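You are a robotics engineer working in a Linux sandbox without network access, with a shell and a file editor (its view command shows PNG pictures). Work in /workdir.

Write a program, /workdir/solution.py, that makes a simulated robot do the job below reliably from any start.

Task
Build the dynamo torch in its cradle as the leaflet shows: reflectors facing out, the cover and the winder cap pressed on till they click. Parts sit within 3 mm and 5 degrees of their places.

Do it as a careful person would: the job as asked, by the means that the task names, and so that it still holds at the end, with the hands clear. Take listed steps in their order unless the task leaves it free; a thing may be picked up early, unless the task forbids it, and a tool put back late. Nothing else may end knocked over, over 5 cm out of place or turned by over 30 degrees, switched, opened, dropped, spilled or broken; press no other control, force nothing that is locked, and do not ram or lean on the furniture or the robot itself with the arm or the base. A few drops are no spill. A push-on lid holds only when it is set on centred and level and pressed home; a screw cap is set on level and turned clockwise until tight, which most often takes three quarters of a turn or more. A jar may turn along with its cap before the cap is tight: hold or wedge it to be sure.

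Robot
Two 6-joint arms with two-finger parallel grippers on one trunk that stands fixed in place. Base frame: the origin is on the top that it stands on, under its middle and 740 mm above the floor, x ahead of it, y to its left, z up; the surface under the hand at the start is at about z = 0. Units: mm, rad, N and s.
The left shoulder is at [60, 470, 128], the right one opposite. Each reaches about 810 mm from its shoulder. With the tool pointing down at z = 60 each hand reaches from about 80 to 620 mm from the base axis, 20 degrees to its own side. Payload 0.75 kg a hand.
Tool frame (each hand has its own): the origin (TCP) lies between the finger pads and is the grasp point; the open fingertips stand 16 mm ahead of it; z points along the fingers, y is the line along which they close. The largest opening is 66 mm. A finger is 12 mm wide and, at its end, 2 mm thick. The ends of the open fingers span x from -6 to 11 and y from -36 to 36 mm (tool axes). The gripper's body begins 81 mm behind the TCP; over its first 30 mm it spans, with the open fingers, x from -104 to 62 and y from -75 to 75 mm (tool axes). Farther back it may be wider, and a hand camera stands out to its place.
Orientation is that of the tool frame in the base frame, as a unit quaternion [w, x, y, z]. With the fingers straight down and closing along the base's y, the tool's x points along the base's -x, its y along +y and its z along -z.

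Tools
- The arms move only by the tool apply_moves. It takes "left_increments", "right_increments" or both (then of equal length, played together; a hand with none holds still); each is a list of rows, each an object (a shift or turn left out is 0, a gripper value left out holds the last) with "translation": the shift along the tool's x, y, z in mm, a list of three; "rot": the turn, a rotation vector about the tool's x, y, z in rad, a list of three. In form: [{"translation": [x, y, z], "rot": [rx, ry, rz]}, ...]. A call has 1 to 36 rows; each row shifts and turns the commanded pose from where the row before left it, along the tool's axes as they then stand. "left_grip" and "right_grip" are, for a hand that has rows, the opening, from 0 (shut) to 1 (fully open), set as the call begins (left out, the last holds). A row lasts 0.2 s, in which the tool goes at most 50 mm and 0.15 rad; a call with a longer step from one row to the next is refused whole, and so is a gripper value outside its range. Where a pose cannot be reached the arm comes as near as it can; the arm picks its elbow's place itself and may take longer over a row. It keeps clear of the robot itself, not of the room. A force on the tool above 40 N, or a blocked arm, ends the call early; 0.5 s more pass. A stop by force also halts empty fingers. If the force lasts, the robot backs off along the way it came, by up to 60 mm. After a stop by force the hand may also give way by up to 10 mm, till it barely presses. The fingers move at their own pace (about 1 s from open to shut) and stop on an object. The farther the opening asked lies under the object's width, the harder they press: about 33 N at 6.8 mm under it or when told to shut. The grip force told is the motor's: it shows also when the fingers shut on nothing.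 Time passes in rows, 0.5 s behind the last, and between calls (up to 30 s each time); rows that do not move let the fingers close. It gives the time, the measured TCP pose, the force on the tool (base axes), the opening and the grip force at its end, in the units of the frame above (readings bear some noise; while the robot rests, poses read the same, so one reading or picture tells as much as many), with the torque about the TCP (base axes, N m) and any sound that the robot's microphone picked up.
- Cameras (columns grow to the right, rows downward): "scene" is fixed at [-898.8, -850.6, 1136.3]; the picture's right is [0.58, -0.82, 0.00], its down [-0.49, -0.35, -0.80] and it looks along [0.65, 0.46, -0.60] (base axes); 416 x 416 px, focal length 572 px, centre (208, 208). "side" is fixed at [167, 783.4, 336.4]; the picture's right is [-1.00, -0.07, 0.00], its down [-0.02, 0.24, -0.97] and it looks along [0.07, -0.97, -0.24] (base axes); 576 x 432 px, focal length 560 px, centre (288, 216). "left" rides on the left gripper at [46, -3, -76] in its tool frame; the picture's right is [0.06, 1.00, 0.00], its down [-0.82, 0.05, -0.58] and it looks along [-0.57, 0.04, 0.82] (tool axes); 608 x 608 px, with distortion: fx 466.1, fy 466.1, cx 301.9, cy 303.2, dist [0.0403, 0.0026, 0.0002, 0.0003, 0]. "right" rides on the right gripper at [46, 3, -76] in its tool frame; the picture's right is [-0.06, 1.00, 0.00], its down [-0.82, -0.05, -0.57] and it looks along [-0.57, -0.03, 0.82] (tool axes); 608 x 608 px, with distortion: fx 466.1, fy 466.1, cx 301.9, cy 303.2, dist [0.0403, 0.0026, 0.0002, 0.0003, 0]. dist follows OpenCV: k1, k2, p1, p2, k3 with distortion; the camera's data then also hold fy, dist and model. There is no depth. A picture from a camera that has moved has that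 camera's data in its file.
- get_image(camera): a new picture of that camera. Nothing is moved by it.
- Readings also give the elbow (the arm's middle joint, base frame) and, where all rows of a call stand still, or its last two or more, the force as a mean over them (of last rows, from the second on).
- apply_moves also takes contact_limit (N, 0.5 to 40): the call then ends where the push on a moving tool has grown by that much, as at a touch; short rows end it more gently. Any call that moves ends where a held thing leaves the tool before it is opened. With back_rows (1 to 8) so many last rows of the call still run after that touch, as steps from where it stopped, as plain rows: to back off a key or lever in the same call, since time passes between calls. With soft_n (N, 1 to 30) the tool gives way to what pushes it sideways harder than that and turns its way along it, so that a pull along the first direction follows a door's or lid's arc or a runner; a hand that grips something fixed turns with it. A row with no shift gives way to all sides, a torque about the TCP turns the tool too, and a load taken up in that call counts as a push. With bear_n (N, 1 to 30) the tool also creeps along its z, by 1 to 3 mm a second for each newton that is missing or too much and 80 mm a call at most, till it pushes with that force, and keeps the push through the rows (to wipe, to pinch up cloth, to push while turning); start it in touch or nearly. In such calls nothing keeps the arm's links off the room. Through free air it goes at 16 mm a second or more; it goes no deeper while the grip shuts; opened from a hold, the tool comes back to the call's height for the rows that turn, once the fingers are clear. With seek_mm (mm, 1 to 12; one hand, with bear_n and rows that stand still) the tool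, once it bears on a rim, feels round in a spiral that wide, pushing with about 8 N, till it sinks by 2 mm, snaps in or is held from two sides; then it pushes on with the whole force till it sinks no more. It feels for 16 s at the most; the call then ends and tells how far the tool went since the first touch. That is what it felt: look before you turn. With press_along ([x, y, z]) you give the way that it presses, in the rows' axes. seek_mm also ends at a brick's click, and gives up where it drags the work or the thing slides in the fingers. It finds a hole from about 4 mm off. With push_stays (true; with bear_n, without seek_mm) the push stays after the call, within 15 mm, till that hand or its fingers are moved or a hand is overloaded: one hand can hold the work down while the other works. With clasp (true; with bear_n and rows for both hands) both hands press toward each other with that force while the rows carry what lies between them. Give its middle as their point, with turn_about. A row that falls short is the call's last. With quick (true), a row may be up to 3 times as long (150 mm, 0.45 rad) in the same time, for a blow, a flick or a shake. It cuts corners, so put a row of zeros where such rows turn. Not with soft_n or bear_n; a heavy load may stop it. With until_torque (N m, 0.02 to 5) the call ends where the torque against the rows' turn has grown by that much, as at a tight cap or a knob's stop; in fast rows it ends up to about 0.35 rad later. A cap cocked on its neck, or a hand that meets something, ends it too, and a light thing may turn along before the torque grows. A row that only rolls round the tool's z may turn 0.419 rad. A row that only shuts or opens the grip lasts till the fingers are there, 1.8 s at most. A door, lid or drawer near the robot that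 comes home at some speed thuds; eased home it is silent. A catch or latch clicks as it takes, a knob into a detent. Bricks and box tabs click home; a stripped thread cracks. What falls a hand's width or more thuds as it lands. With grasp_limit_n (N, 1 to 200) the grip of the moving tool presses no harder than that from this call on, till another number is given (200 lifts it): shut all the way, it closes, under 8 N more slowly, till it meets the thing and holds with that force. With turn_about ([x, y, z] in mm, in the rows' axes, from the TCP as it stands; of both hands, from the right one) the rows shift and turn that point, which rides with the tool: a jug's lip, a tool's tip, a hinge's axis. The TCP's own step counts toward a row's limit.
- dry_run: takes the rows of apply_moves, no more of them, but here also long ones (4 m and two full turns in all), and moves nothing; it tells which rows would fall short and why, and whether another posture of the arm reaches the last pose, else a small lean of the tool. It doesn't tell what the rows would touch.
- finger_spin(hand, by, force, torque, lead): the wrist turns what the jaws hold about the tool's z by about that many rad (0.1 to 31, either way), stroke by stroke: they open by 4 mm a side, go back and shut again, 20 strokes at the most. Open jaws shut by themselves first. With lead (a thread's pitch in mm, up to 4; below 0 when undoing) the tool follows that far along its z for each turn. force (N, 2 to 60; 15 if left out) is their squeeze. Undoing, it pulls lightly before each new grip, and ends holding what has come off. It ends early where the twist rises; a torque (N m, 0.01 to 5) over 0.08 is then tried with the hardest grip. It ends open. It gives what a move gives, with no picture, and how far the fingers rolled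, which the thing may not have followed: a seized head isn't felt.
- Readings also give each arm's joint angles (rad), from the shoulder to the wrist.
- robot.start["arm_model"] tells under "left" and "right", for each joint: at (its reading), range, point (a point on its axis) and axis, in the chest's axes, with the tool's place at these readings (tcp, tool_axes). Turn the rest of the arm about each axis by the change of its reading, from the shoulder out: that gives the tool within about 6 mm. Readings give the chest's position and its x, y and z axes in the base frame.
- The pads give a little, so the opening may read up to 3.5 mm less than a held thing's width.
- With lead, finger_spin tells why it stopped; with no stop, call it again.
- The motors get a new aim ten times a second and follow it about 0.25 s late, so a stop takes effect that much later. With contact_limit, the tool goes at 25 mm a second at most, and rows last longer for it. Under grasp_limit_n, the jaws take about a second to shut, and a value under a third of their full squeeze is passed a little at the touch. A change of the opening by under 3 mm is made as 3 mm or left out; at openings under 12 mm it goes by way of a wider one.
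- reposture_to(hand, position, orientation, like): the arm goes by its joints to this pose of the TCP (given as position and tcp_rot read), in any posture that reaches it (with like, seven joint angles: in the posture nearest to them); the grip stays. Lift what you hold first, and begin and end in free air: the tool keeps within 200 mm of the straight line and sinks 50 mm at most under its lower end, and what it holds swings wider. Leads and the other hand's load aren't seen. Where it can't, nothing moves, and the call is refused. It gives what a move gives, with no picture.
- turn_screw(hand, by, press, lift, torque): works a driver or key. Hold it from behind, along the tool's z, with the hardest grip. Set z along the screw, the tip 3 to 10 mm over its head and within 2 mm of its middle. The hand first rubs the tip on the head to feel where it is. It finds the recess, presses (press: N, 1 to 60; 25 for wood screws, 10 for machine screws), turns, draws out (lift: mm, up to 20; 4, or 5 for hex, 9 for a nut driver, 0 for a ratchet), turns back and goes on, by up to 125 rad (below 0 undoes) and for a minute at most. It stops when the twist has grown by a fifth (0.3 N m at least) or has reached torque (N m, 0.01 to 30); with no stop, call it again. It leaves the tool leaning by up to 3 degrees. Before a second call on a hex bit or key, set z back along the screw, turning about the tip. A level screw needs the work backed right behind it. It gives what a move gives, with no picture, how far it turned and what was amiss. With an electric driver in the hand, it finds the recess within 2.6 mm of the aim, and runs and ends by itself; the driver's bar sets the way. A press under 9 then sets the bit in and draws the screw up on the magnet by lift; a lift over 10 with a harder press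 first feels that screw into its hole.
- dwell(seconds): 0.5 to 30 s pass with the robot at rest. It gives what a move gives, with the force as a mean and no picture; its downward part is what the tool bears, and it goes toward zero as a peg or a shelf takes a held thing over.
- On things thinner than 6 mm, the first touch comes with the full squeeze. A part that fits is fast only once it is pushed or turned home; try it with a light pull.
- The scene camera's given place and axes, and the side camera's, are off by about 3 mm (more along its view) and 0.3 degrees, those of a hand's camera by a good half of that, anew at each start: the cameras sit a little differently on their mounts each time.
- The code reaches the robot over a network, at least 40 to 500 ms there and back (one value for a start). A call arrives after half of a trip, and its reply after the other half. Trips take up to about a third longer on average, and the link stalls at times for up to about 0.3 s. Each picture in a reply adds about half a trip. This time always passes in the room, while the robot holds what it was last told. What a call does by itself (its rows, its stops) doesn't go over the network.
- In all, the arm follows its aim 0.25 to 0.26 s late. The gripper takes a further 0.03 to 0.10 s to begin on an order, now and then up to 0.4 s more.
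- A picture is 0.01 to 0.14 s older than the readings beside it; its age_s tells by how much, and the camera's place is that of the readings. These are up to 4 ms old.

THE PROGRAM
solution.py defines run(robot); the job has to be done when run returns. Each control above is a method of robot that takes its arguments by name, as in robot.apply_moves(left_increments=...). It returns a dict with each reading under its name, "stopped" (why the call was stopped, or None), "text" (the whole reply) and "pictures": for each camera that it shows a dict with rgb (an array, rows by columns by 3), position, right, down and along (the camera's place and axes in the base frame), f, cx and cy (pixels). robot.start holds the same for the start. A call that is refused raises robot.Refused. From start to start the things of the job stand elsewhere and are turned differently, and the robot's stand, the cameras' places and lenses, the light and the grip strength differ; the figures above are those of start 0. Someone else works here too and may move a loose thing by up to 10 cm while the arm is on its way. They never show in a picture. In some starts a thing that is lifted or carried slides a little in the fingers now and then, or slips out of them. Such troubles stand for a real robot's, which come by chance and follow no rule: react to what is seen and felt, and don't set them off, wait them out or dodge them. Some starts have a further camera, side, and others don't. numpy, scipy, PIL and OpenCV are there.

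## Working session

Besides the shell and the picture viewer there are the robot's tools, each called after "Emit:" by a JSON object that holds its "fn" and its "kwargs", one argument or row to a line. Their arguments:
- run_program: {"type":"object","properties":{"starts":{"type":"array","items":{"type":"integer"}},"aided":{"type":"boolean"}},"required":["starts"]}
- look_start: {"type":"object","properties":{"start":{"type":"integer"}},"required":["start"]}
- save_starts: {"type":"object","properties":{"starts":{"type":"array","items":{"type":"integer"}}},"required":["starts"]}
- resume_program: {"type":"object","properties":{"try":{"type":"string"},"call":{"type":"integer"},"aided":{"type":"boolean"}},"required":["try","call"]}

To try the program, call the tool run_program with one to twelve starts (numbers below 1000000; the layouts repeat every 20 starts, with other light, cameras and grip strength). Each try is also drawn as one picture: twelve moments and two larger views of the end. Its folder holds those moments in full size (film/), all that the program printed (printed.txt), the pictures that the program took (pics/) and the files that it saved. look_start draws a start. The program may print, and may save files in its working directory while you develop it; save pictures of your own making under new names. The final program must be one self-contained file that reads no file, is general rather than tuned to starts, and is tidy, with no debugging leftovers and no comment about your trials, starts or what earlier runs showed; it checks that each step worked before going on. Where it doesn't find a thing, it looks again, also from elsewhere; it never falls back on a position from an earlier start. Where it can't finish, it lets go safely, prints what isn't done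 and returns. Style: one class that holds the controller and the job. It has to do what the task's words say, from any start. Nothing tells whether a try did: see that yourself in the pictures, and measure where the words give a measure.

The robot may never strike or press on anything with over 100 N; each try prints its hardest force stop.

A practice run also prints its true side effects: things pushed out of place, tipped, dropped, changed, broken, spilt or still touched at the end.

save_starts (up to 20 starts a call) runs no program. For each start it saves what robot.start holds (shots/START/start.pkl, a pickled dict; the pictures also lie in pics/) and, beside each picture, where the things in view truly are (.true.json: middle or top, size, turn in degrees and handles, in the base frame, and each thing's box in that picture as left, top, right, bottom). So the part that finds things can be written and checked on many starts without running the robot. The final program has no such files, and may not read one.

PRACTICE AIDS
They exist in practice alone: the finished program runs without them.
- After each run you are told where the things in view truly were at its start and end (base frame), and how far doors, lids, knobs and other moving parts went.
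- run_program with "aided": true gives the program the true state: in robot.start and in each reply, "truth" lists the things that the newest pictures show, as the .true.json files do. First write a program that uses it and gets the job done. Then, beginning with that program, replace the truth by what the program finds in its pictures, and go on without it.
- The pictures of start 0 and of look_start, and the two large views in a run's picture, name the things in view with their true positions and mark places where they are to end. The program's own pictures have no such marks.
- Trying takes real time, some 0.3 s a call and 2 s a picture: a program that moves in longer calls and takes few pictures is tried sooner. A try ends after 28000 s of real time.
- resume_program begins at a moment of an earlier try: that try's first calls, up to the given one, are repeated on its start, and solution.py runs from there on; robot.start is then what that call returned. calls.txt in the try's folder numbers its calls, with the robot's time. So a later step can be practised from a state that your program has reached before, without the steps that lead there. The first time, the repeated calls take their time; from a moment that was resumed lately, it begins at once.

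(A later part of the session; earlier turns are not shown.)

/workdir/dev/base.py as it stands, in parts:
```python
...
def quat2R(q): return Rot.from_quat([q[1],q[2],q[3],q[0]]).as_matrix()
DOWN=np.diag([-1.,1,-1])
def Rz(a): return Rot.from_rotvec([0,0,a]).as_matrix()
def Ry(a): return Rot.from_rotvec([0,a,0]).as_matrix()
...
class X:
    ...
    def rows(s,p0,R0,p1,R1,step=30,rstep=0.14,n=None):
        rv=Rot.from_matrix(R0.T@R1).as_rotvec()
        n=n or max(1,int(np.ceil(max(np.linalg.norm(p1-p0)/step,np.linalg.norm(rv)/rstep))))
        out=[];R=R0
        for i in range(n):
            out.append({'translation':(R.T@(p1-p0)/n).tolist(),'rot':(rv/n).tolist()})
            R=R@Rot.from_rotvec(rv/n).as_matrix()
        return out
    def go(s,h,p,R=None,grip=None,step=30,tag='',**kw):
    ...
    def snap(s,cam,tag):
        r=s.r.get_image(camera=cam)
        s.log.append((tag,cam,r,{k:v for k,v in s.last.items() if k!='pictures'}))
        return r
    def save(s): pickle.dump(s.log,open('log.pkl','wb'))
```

View /workdir/pics/t.png

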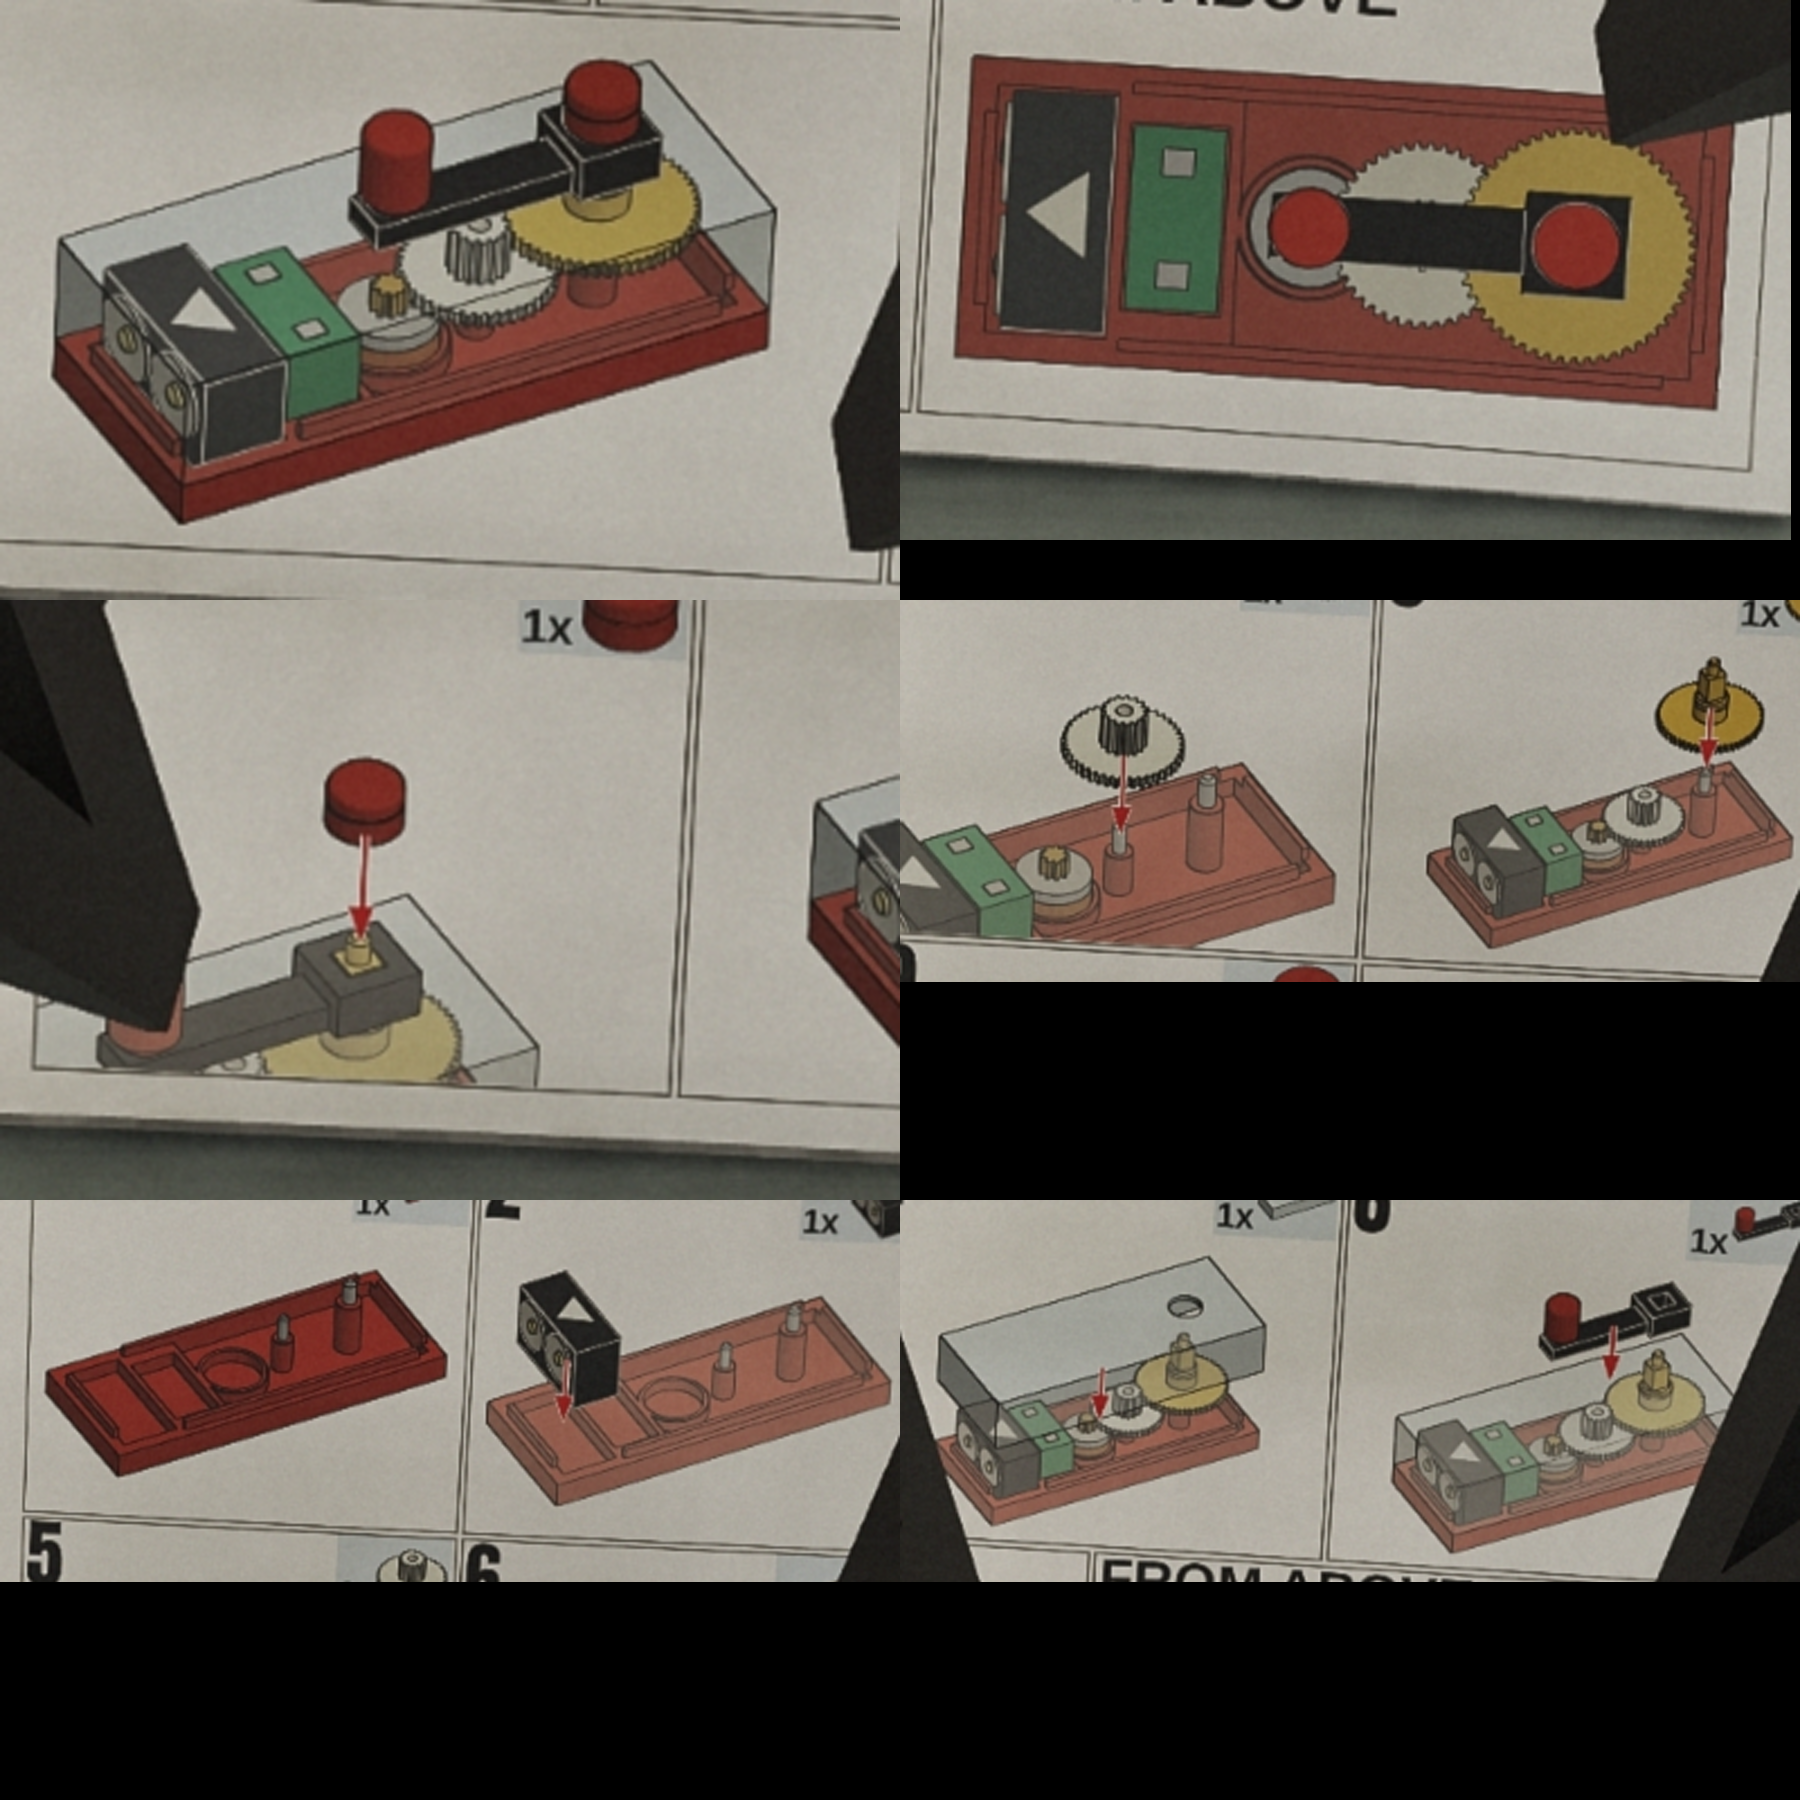

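```bash
cd /workdir; cat >> dev/base.py <<'E'
IDX=[0,1,3,4,5,6]
class Kin:
    def __init__(s,m,chest=(0,0,128.)):
        s.q0=np.array(m['at'])[IDX]; s.pt=np.array(m['point'])[IDX]+chest
        s.ax=np.array(m['axis'])[IDX]; s.ax/=np.linalg.norm(s.ax,axis=1)[:,None]
        s.rng=np.array(m['range'])[IDX]
        s.p0=np.array(m['tcp'])+chest; s.R0=Rot.from_matrix(np.array(m['tool_axes']).T).as_matrix()
    def fk(s,q,jac=False):
        R=np.eye(3);t=np.zeros(3);A=[];P=[]
        for a,p,d in zip(s.ax,s.pt,q-s.q0):
            A.append(R@a);P.append(R@p+t)
            Rj=cv2.Rodrigues(a*d)[0]; t=t+R@(p-Rj@p); R=R@Rj
        p=R@s.p0+t; R=R@s.R0
        if not jac: return p,R
        A=np.array(A);P=np.array(P)
        return p,R,np.vstack([np.cross(A,p-P).T,A.T]),P
    def ik(s,p,R,q):
        q=np.array(q,float)
        for i in range(50):
            p1,R1,J,_=s.fk(q,True)
            e=np.r_[p-p1,Rot.from_matrix(R@R1.T).as_rotvec()]
            d=np.linalg.lstsq(J,e,rcond=None)[0]; d*=min(1,0.3/max(1e-9,abs(d).max())); q+=d
            if abs(d).max()<1e-7: break
        return q
E
cat > dev/a1.py <<'E'
import sys;sys.path.insert(0,'/workdir/dev')
from base import *
st=pickle.load(open('/workdir/shots/1/start.pkl','rb'))
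log=pickle.load(open('/workdir/runs/003_start1/log.pkl','rb'))
k=Kin(st['arm_model']['left'])
for tag,cam,r,l in log:
    q=np.array(l['left_joint angles'])[IDX]
    p,R=k.fk(q)
    pic=r['pictures'][cam]
    Rc=np.array([pic['right'],pic['down'],pic['along']]).T
    Rm=quat2R(l['left_tcp_rot']);pm=np.array(l['left_position'])
    print(q,p-pm,np.degrees(Rot.from_matrix(R@Rm.T).as_rotvec()),Rm.T@(pic['position']-pm),np.degrees(Rot.from_matrix(Rm.T@Rc).as_rotvec()))
print(r['truth'])
for s in range(20):
    st=pickle.load(open(f'/workdir/shots/{s}/start.pkl','rb'))
    for cam in ('left','right'):
        pic=st['pictures'][cam];Rc=np.array([pic['right'],pic['down'],pic['along']]).T
        k=Kin(st['arm_model'][cam])
        Rm=k.R0;pm=k.p0
        print(s,cam,pic['f'],pic['fy'],pic['cx'],pic['cy'],pic['dist'].tolist(),Rm.T@(pic['position']-pm),np.degrees(Rot.from_matrix(Rm.T@Rc).as_rotvec()))
E
python3 dev/a1.py
```

```text
[ 0.86  0.05  1.29 -0.    1.82  0.86] [-0.03 -0.14  0.09] [-0.09  0.03  0.02] [ 47.4   -3.76 -76.23] [-27.97 -26.62  83.56]
[ 0.89  0.09  1.61 -0.28  1.23  0.96] [0.14 0.49 0.05] [ 0.1  -0.03  0.05] [ 47.17  -3.63 -75.63] [-28.13 -26.72  83.66]
[ 0.93  0.13  1.83 -0.33  0.98  1.09] [-0.06 -0.67 -0.15] [-0.07  0.04 -0.08] [ 47.64  -3.37 -75.78] [-27.98 -26.56  83.58]
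[ 1.    0.32  1.31 -0.3   1.33  1.05] [-0.44 -0.39 -0.46] [ 0.05 -0.   -0.18] [ 46.75  -4.02 -77.1 ] [-28.03 -26.66  83.6 ]
[ 1.04  0.33  1.54 -0.34  1.1   1.17] [ 0.2 -0.3  0.9] [-0.18 -0.09  0.03] [ 47.83  -3.64 -75.98] [-28.04 -26.61  83.53]
[ 1.09  0.61  0.83 -0.31  1.54  1.08] [-0.18 -0.04  0.47] [-0.06  0.09  0.07] [ 46.77  -4.11 -76.42] [-28.   -26.56  83.57]
[ 1.12  0.6   1.14 -0.33  1.28  1.19] [ 0.13  0.15 -0.25] [ 0.03  0.04 -0.05] [ 47.37  -3.66 -75.66] [-28.01 -26.6   83.58]
[ 1.14  0.97  0.26 -0.33  1.76  1.06] [-0.07  0.16 -0.26] [ 0.04 -0.03  0.01] [ 47.29  -3.74 -75.21] [-28.06 -26.47  83.63]
[ 1.17  0.82  0.86 -0.33  1.36  1.22] [-0.29 -0.16  0.08] [ 0.01 -0.04  0.04] [ 47.09  -3.81 -76.17] [-28.05 -26.7   83.46]
[ 1.18  0.28  1.47 -0.01  1.39  1.19] [ 0.27 -0.2  -0.08] [-0.07 -0.11 -0.02] [ 47.82  -3.15 -75.92] [-28.03 -26.56  83.65]
[ 1.18  0.29  1.56 -0.01  1.28  1.19] [0.14 0.05 0.05] [ 0.12  0.02 -0.06] [ 47.35  -3.82 -76.34] [-28.06 -26.64  83.73]
[ 1.18  0.34  1.63 -0.01  1.16  1.19] [ 0.21  0.08 -0.06] [ 0.11  0.04 -0.  ] [ 47.04  -4.01 -76.24] [-28.05 -26.62  83.63]
[ 1.21  0.48  1.48 -0.01  1.18  1.21] [0.24 0.39 0.22] [ 0.04 -0.01  0.06] [ 46.98  -4.23 -76.1 ] [-28.09 -26.59  83.58]
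[ 1.19  0.39  1.66 -0.01  1.11  1.19] [-0.26  0.33 -0.28] [ 0.11 -0.    0.07] [ 47.7   -2.94 -76.14] [-28.08 -26.6   83.67]
[ 1.15  0.28  1.82 -0.01  1.04  1.16] [-0.17 -0.21  0.06] [-0.1   0.07  0.02] [ 47.3   -3.29 -76.33] [-27.96 -26.57  83.6 ]
[0.98 0.52 1.43 0.4  1.49 0.89] [-0.21  0.15  0.13] [ 0.03  0.1  -0.  ] [ 47.05  -3.91 -76.73] [-27.76 -26.4   83.78]
[1.01 0.53 1.5  0.42 1.39 0.87] [-0.01  0.03 -0.07] [-0.02  0.08  0.05] [ 47.15  -3.61 -75.96] [-28.01 -26.61  83.66]
[ 1.05 -0.03  2.26 -0.    0.9   1.05] [-0.28  0.61 -0.5 ] [0.1  0.09 0.11] [ 46.98  -3.64 -75.33] [-28.01 -26.59  83.52]
[0.8  0.11 2.12 0.   0.9  0.79] [ 0.43  0.28 -0.25] [ 0.08 -0.11 -0.02] [ 47.39  -3.44 -75.44] [-28.1  -26.67  83.64]
[0.33 0.09 2.15 0.02 0.89 0.31] [ 0.13 -0.17  0.2 ] [-0.01 -0.09  0.03] [ 47.43  -3.69 -75.34] [-28.07 -26.67  83.58]
[ 1.31 -0.25  2.32 -0.01  1.06  1.32] [ 0.03 -0.22  0.07] [ 0.05 -0.09  0.06] [ 47.39  -3.8  -76.48] [-28.1  -26.65  83.56]
[{'name': 'reflector block', 'centre': [82.0, 170.0, 13.0], 'size': [21.0, 44.0, 26.0], 'yaw': -68.0, 'tilt': 0, 'foot_top_z': [0.0, 26.0]}, {'name': 'cell pack', 'centre': [208.0, 191.0, 11.0], 'size': [17.0, 34.0, 22.0], 'yaw': -88.0, 'tilt': 0, 'foot_top_z': [0.0, 22.0]}, {'name': 'dynamo', 'centre': [369.0, 338.0, 9.0], 'size': [22.0, 22.0, 18.0], 'yaw': -174.0, 'tilt': 0, 'foot_top_z': [0.0, 19.0]}, {'name': 'small gear', 'centre': [296.0, 204.0, 7.0], 'size': [33.0, 33.0, 14.0], 'yaw': 115.0, 'tilt': 0, 'foot_top_z': [0.0, 14.0]}, {'name': 'drive gear', 'centre': [215.0, -138.0, 15.0], 'size': [42.0, 42.0, 30.0], 'yaw': -3.0, 'tilt': 0, 'foot_top_z': [0.0, 30.0]}, {'name': 'torch winder', 'centre': [119.0, -107.0, 13.0], 'size': [66.0, 19.0, 26.0], 'yaw': -139.0, 'tilt': 0, 'foot_top_z': [0.0, 26.0]}, {'name': 'torch cover',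 'centre': [225.0, -244.0, 13.0], 'size': [140.0, 56.0, 27.0], 'yaw': -168.0, 'tilt': 0, 'foot_top_z': [0.0, 27.0]}, {'name': 'winder cap', 'centre': [143.0, -51.0, 6.0], 'size': [16.0, 16.0, 11.0], 'yaw': -34.0, 'tilt': 0, 'foot_top_z': [0.0, 11.0]}, {'name': 'torch shell', 'centre': [234.0, 38.0, 29.0], 'size': [140.0, 56.0, 34.0], 'yaw': -91.0, 'tilt': 0, 'foot_top_z': [12.0, 46.0]}, {'name': 'parts bin', 'centre': [516.0, -506.0, 63.0], 'size': [150.0, 235.0, 125.0], 'yaw': -1.0, 'tilt': 0, 'foot_top_z': [0.0, 125.0], 'handles': [[514.0, -620.0, 65.0]]}, {'name': 'leaflet', 'centre': [520.0, 37.0, 133.0], 'size': [420.0, 193.0, 265.0], 'yaw': -92.0, 'tilt': 0, 'foot_top_z': [0.0, 265.0]}]
0 left 466.1 466.1 301.9 303.2 [0.0403, 0.0026, 0.0002, 0.0003, 0.0] [ 47.32  -3.71 -76.35] [-27.97 -26.43  83.71]
0 right 466.1 466.1 301.9 303.2 [0.0403, 0.0026, 0.0002, 0.0003, 0.0] [ 47.16   2.82 -76.67] [-26.74 -28.51  90.29]
1 left 466.1 466.1 301.9 303.2 [0.0403, 0.0026, 0.0002, 0.0003, 0.0] [ 47.04  -3.53 -76.35] [-28.03 -26.61  83.6 ]
1 right 466.1 466.1 301.9 303.2 [0.0403, 0.0026, 0.0002, 0.0003, 0.0] [ 47.09   2.86 -76.69] [-26.82 -28.7   90.18]
2 left 466.1 466.1 301.9 303.2 [0.0403, 0.0026, 0.0002, 0.0003, 0.0] [ 47.21  -3.65 -76.24] [-28.03 -26.46  83.61]
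2 right 466.1 466.1 301.9 303.2 [0.0403, 0.0026, 0.0002, 0.0003, 0.0] [ 47.19   2.8  -76.57] [-26.81 -28.54  90.19]
3 left 466.1 466.1 301.9 303.2 [0.0403, 0.0026, 0.0002, 0.0003, 0.0] [ 47.37  -3.65 -76.21] [-28.01 -26.57  83.62]
3 right 466.1 466.1 301.9 303.2 [0.0403, 0.0026, 0.0002, 0.0003, 0.0] [ 47.08   2.99 -76.67] [-26.83 -28.66  90.21]
4 left 466.1 466.1 301.9 303.2 [0.0403, 0.0026, 0.0002, 0.0003, 0.0] [ 47.26  -3.74 -76.41] [-28.07 -26.48  83.6 ]
4 right 466.1 466.1 301.9 303.2 [0.0403, 0.0026, 0.0002, 0.0003, 0.0] [ 47.39   3.05 -76.66] [-26.87 -28.54  90.18]
5 left 466.1 466.1 301.9 303.2 [0.0403, 0.0026, 0.0002, 0.0003, 0.0] [ 47.19  -3.61 -76.46] [-28.09 -26.57  83.61]
5 right 466.1 466.1 301.9 303.2 [0.0403, 0.0026, 0.0002, 0.0003, 0.0] [ 47.36   2.64 -76.6 ] [-26.89 -28.65  90.21]
6 left 466.1 466.1 301.9 303.2 [0.0403, 0.0026, 0.0002, 0.0003, 0.0] [ 47.1   -3.61 -76.4 ] [-28.02 -26.44  83.62]
6 right 466.1 466.1 301.9 303.2 [0.0403, 0.0026, 0.0002, 0.0003, 0.0] [ 47.14   2.75 -76.75] [-26.8  -28.53  90.2 ]
7 left 466.1 466.1 301.9 303.2 [0.0403, 0.0026, 0.0002, 0.0003, 0.0] [ 47.28  -3.59 -76.47] [-28.1  -26.45  83.67]
7 right 466.1 466.1 301.9 303.2 [0.0403, 0.0026, 0.0002, 0.0003, 0.0] [ 47.22   2.87 -76.79] [-26.87 -28.54  90.25]
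8 left 466.1 466.1 301.9 303.2 [0.0403, 0.0026, 0.0002, 0.0003, 0.0] [ 47.53  -3.62 -76.43] [-28.05 -26.41  83.68]
8 right 466.1 466.1 301.9 303.2 [0.0403, 0.0026, 0.0002, 0.0003, 0.0] [ 47.26   3.09 -76.54] [-26.83 -28.49  90.28]
9 left 466.1 466.1 301.9 303.2 [0.0403, 0.0026, 0.0002, 0.0003, 0.0] [ 47.17  -3.74 -76.43] [-28.1  -26.42  83.6 ]
9 right 466.1 466.1 301.9 303.2 [0.0403, 0.0026, 0.0002, 0.0003, 0.0] [ 47.39   2.86 -76.6 ] [-26.87 -28.51  90.18]
10 left 466.1 466.1 301.9 303.2 [0.0403, 0.0026, 0.0002, 0.0003, 0.0] [ 47.26  -3.36 -76.42] [-28.1  -26.31  83.6 ]
10 right 466.1 466.1 301.9 303.2 [0.0403, 0.0026, 0.0002, 0.0003, 0.0] [ 47.18   3.06 -76.79] [-26.88 -28.4   90.2 ]
11 left 466.1 466.1 301.9 303.2 [0.0403, 0.0026, 0.0002, 0.0003, 0.0] [ 46.9   -3.8  -76.71] [-28.15 -26.47  83.71]
11 right 466.1 466.1 301.9 303.2 [0.0403, 0.0026, 0.0002, 0.0003, 0.0] [ 47.23   2.92 -76.58] [-26.94 -28.54  90.27]
12 left 466.1 466.1 301.9 303.2 [0.0403, 0.0026, 0.0002, 0.0003, 0.0] [ 47.31  -3.42 -76.33] [-28.12 -26.37  83.51]
12 right 466.1 466.1 301.9 303.2 [0.0403, 0.0026, 0.0002, 0.0003, 0.0] [ 47.01   3.08 -76.59] [-26.9  -28.45  90.11]
13 left 466.1 466.1 301.9 303.2 [0.0403, 0.0026, 0.0002, 0.0003, 0.0] [ 47.28  -3.85 -76.31] [-28.06 -26.42  83.6 ]
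13 right 466.1 466.1 301.9 303.2 [0.0403, 0.0026, 0.0002, 0.0003, 0.0] [ 47.32   3.04 -76.89] [-26.86 -28.48  90.18]
14 left 466.1 466.1 301.9 303.2 [0.0403, 0.0026, 0.0002, 0.0003, 0.0] [ 47.18  -3.57 -76.47] [-28.04 -26.4   83.62]
14 right 466.1 466.1 301.9 303.2 [0.0403, 0.0026, 0.0002, 0.0003, 0.0] [ 47.06   2.93 -76.49] [-26.85 -28.49  90.21]
15 left 466.1 466.1 301.9 303.2 [0.0403, 0.0026, 0.0002, 0.0003, 0.0] [ 47.51  -3.57 -76.27] [-28.08 -26.44  83.61]
15 right 466.1 466.1 301.9 303.2 [0.0403, 0.0026, 0.0002, 0.0003, 0.0] [ 47.29   2.94 -76.63] [-26.86 -28.52  90.18]
16 left 466.1 466.1 301.9 303.2 [0.0403, 0.0026, 0.0002, 0.0003, 0.0] [ 47.15  -3.8  -76.49] [-28.   -26.42  83.67]
16 right 466.1 466.1 301.9 303.2 [0.0403, 0.0026, 0.0002, 0.0003, 0.0] [ 47.11   3.02 -76.71] [-26.77 -28.5   90.24]
17 left 466.1 466.1 301.9 303.2 [0.0403, 0.0026, 0.0002, 0.0003, 0.0] [ 47.1   -3.77 -76.4 ] [-28.05 -26.39  83.73]
17 right 466.1 466.1 301.9 303.2 [0.0403, 0.0026, 0.0002, 0.0003, 0.0] [ 47.24   2.88 -76.73] [-26.83 -28.48  90.28]
18 left 466.1 466.1 301.9 303.2 [0.0403, 0.0026, 0.0002, 0.0003, 0.0] [ 46.97  -3.63 -76.45] [-28.02 -26.33  83.56]
18 right 466.1 466.1 301.9 303.2 [0.0403, 0.0026, 0.0002, 0.0003, 0.0] [ 47.2    2.94 -76.67] [-26.82 -28.42  90.13]
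19 left 466.1 466.1 301.9 303.2 [0.0403, 0.0026, 0.0002, 0.0003, 0.0] [ 47.1   -3.6  -76.59] [-28.11 -26.43  83.66]
19 right 466.1 466.1 301.9 303.2 [0.0403, 0.0026, 0.0002, 0.0003, 0.0] [ 47.29   2.81 -76.57] [-26.89 -28.48  90.26]
```

```bash
cd /workdir; cat dev/base.py - > solution.py <<'E'
def look(target,dist,yaw,pitch):
    R=Rz(yaw)@Ry(pitch)@DOWN
    return np.array(target)-R@np.array([46,0,-76])-dist*(R@np.array([-0.42,0,0.907])),R
def run(robot):
    x=X(robot); K={h:Kin(robot.start['arm_model'][h]) for h in ('left','right')}
    fr=[]
    x.go('right',[300,-300,250],DOWN)
    h='left';k=K[h]
    x.go(h,[230,80,130],Rz(-np.pi/2)@DOWN)
    r=robot.reposture_to(hand=h,position=[230,80,110],orientation=[0,0.70711,0.70711,0])
    print(r['text']); x.last=r; x.cmd[h]=(np.array([230,80,110.]),quat2R([0,0.70711,0.70711,0]))
    q=k.ik(*x.cmd[h],np.array(r['left_joint angles'])[IDX])
    def step(q):
        p,R=k.fk(q); rows=x.rows(*x.cmd[h],p,R); x.last=robot.apply_moves(left_increments=rows); x.cmd[h]=(p,R)
        fr.append((q.copy(),{a:b for a,b in x.last.items() if a not in('pictures','truth')}))
    for j in range(6):
        for d in [0.005]*8+[-0.005]*14+[0.005]*6:
            q[j]+=d*(1 if j<3 else 2); step(q)
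    for i in range(4):
        x.last=robot.dwell(seconds=2); fr.append((q.copy(),{a:b for a,b in x.last.items() if a not in('pictures','truth')}))
    rng=np.random.default_rng(0); q0=q.copy()
    for i in range(60):
        q=q0+rng.normal(size=6)*0.025; step(q)
    pickle.dump(fr,open('fr.pkl','wb'))
    for h,o in (('left','right'),('right','left')):
        s=1 if h=='left' else -1
        x.go(o,[300,-s*330,250],DOWN)
        for tgt,dist,yaw,pitch in (([233,38,20],230,-s*90,0),([233,38,20],170,-s*90,0),([233,38,20],230,-s*90,25),([233,38,20],230,-s*45,0),([233,38,20],230,0,0),([233,38,20],230,0,25),([233,38,20],230,-s*135,0),([233,38,20],230,-s*180,0),([233,38,20],230,-s*180,20),([233,38,20],230,-s*90,-25),([233,70,20],150,-s*90,0),([233,0,20],170,-s*90,0)):
            p,R=look(tgt,dist,np.radians(yaw),np.radians(pitch))
            x.go(h,p,R); x.snap(h,'shell')
        x.go(h,[280,s*200,160],Rz(-s*np.pi/2)@DOWN)
    x.save()
E
```

```text
(no output)
```

Emit:
{"fn": "run_program", "kwargs": {
  "starts": [1],
  "aided": true
}}

```text
start 1: the program ran to its end; ended at 276 s after 287 calls; force stops 0; side effects: none; picture: runs/004_start1/film.png
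truly, at the start (base frame, mm): reflector block middle [82.0, 170.0, 13.0], turned -68.0 degrees; cell pack middle [208.0, 191.0, 11.0], turned -88.0 degrees; dynamo middle [369.0, 338.0, 9.0], turned -174.0 degrees; small gear middle [296.0, 204.0, 7.0], turned 115.0 degrees; drive gear middle [215.0, -138.0, 15.0], turned -3.0 degrees; torch winder middle [119.0, -107.0, 13.0], turned -139.0 degrees; torch cover middle [225.0, -244.0, 13.0], turned -168.0 degrees; winder cap middle [143.0, -51.0, 6.0], turned -34.0 degrees; leaflet middle [520.0, 37.0, 133.0], turned -92.0 degrees; torch shell middle [233.0, 38.0, 29.0], turned -91.0 degrees
truly, at the end (base frame, mm): reflector block middle [82.0, 170.0, 13.0], turned -68.0 degrees; cell pack middle [208.0, 191.0, 11.0], turned -88.0 degrees; dynamo middle [369.0, 338.0, 9.0], turned -174.0 degrees; small gear middle [296.0, 204.0, 7.0], turned 115.0 degrees; drive gear middle [215.0, -138.0, 15.0], turned -3.0 degrees; torch winder middle [119.0, -107.0, 13.0], turned -139.0 degrees; torch cover middle [225.0, -244.0, 13.0], turned -168.0 degrees; winder cap middle [143.0, -51.0, 6.0], turned -34.0 degrees; torch shell middle [233.0, 38.0, 29.0], turned -91.0 degrees; leaflet middle [520.0, 37.0, 133.0], turned -92.0 degrees; parts bin middle [516.0, -506.0, 63.0], turned -1.0 degrees; insulating tape middle [531.0, 574.0, 10.0], turned -91.0 degrees
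 F [3.4, -11.3, 2.0] stop None []
 left t 233.9 cmd [283.6   38.   152.61] err [ -2.7    5.5  -10.41] rot [1.49 0.69 0.57] F [-6.0, 11.4, -3.0] stop None []
 left t 235.4 cmd [235.19  38.   161.92] err [ -2.29   0.7  -16.12] rot [ 1.89  1.23 -0.13] F [3.0, -11.9, 1.2] stop None []
 left t 238.9 cmd [233.  139.9 118.8] err [-3.4  1.5 -8.5] rot [ 1.49  0.58 -1.13] F [4.6, -6.1, -0.6] stop None []
 left t 240.5 cmd [233.    87.    80.05] err [-4.5   6.7  -7.65] rot [ 0.89  0.73 -0.16] F [-2.3, 8.5, -0.5] stop None []
 left t 242.0 cmd [233.    25.4   98.19] err [ -2.7    7.7  -10.99] rot [ 1.21  0.73 -0.08] F [-2.5, 10.4, -1.4] stop None []
 left t 244.2 cmd [280. 200. 160.] err [ -1.5  -2.2 -10.7] rot [0.81 0.97 0.16] F [5.2, -5.9, -0.2] stop None []
 left t 247.3 cmd [300. 330. 250.] err [ -3.   -0.7 -11. ] rot [ 1.03  1.6  -1.03] F [-0.6, -0.9, -4.7] stop None []
 right t 250.4 cmd [233.   -12.6  152.61] err [ 0.9  -1.4   1.29] rot [-0.08 -0.41 -0.49] F [-3.8, -11.5, -2.9] stop None []
 right t 251.7 cmd [233.    12.6   98.19] err [ 2.7  -3.9   2.11] rot [-0.32 -0.32 -0.08] F [-4.5, -12.0, -2.3] stop None []
 right t 253.3 cmd [233.    48.18 161.57] err [  3.9  -18.68 -28.67] rot [12.42 -0.18 -0.46] F [-3.2, -9.8, -2.1] stop None []
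 right t 255.6 cmd [197.22   2.22 152.61] err [  4.58 -15.12 -45.81] rot [11.81 -0.32  0.04] F [4.6, 10.1, 0.3] stop None []
 right t 257.7 cmd [182.4   38.   152.61] err [  3.9  -19.6  -32.91] rot [12.17 -0.34  0.11] F [-2.3, -10.6, -2.7] stop None []
 right t 259.4 cmd [243.18  38.   161.57] err [  0.72 -19.2  -33.07] rot [11.98 -0.73 -0.07] F [-6.7, -10.9, -2.2] stop None []
 right t 263.7 cmd [268.78   2.22 152.61] err [ -0.18 -13.72 -46.81] rot [11.4   0.24  0.11] F [4.8, 10.6, 1.0] stop None []
 right t 265.8 cmd [283.6   38.   152.61] err [  0.7  -18.   -32.31] rot [12.17 -0.11 -0.34] F [-5.2, -11.4, -1.8] stop None []
 right t 267.3 cmd [235.19  38.   161.92] err [  0.01 -17.3  -40.02] rot [11.6  0.2  0.3] F [2.7, 11.5, 1.5] stop None []
 right t 270.8 cmd [233.  -63.9 118.8] err [  0.2  -4.  -56.8] rot [12.1  -0.35  0.84] F [3.4, 7.4, -1.8] stop None []
 right t 272.6 cmd [233.    53.    80.05] err [  4.1   -4.5  -28.25] rot [12.5  -0.32  0.16] F [-3.1, -10.4, -0.8] stop None []
 right t 274.1 cmd [233.   -25.4   98.19] err [  1.2   -1.5  -50.19] rot [11.85 -0.16  0.41] F [3.7, 9.5, -0.1] stop None []
 right t 276.3 cmd [ 280. -200.  160.] err [  1.6  -8.  -86.3] rot [12.74 -0.08  0.32] F [5.1, 5.6, -0.9] stop None []
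```

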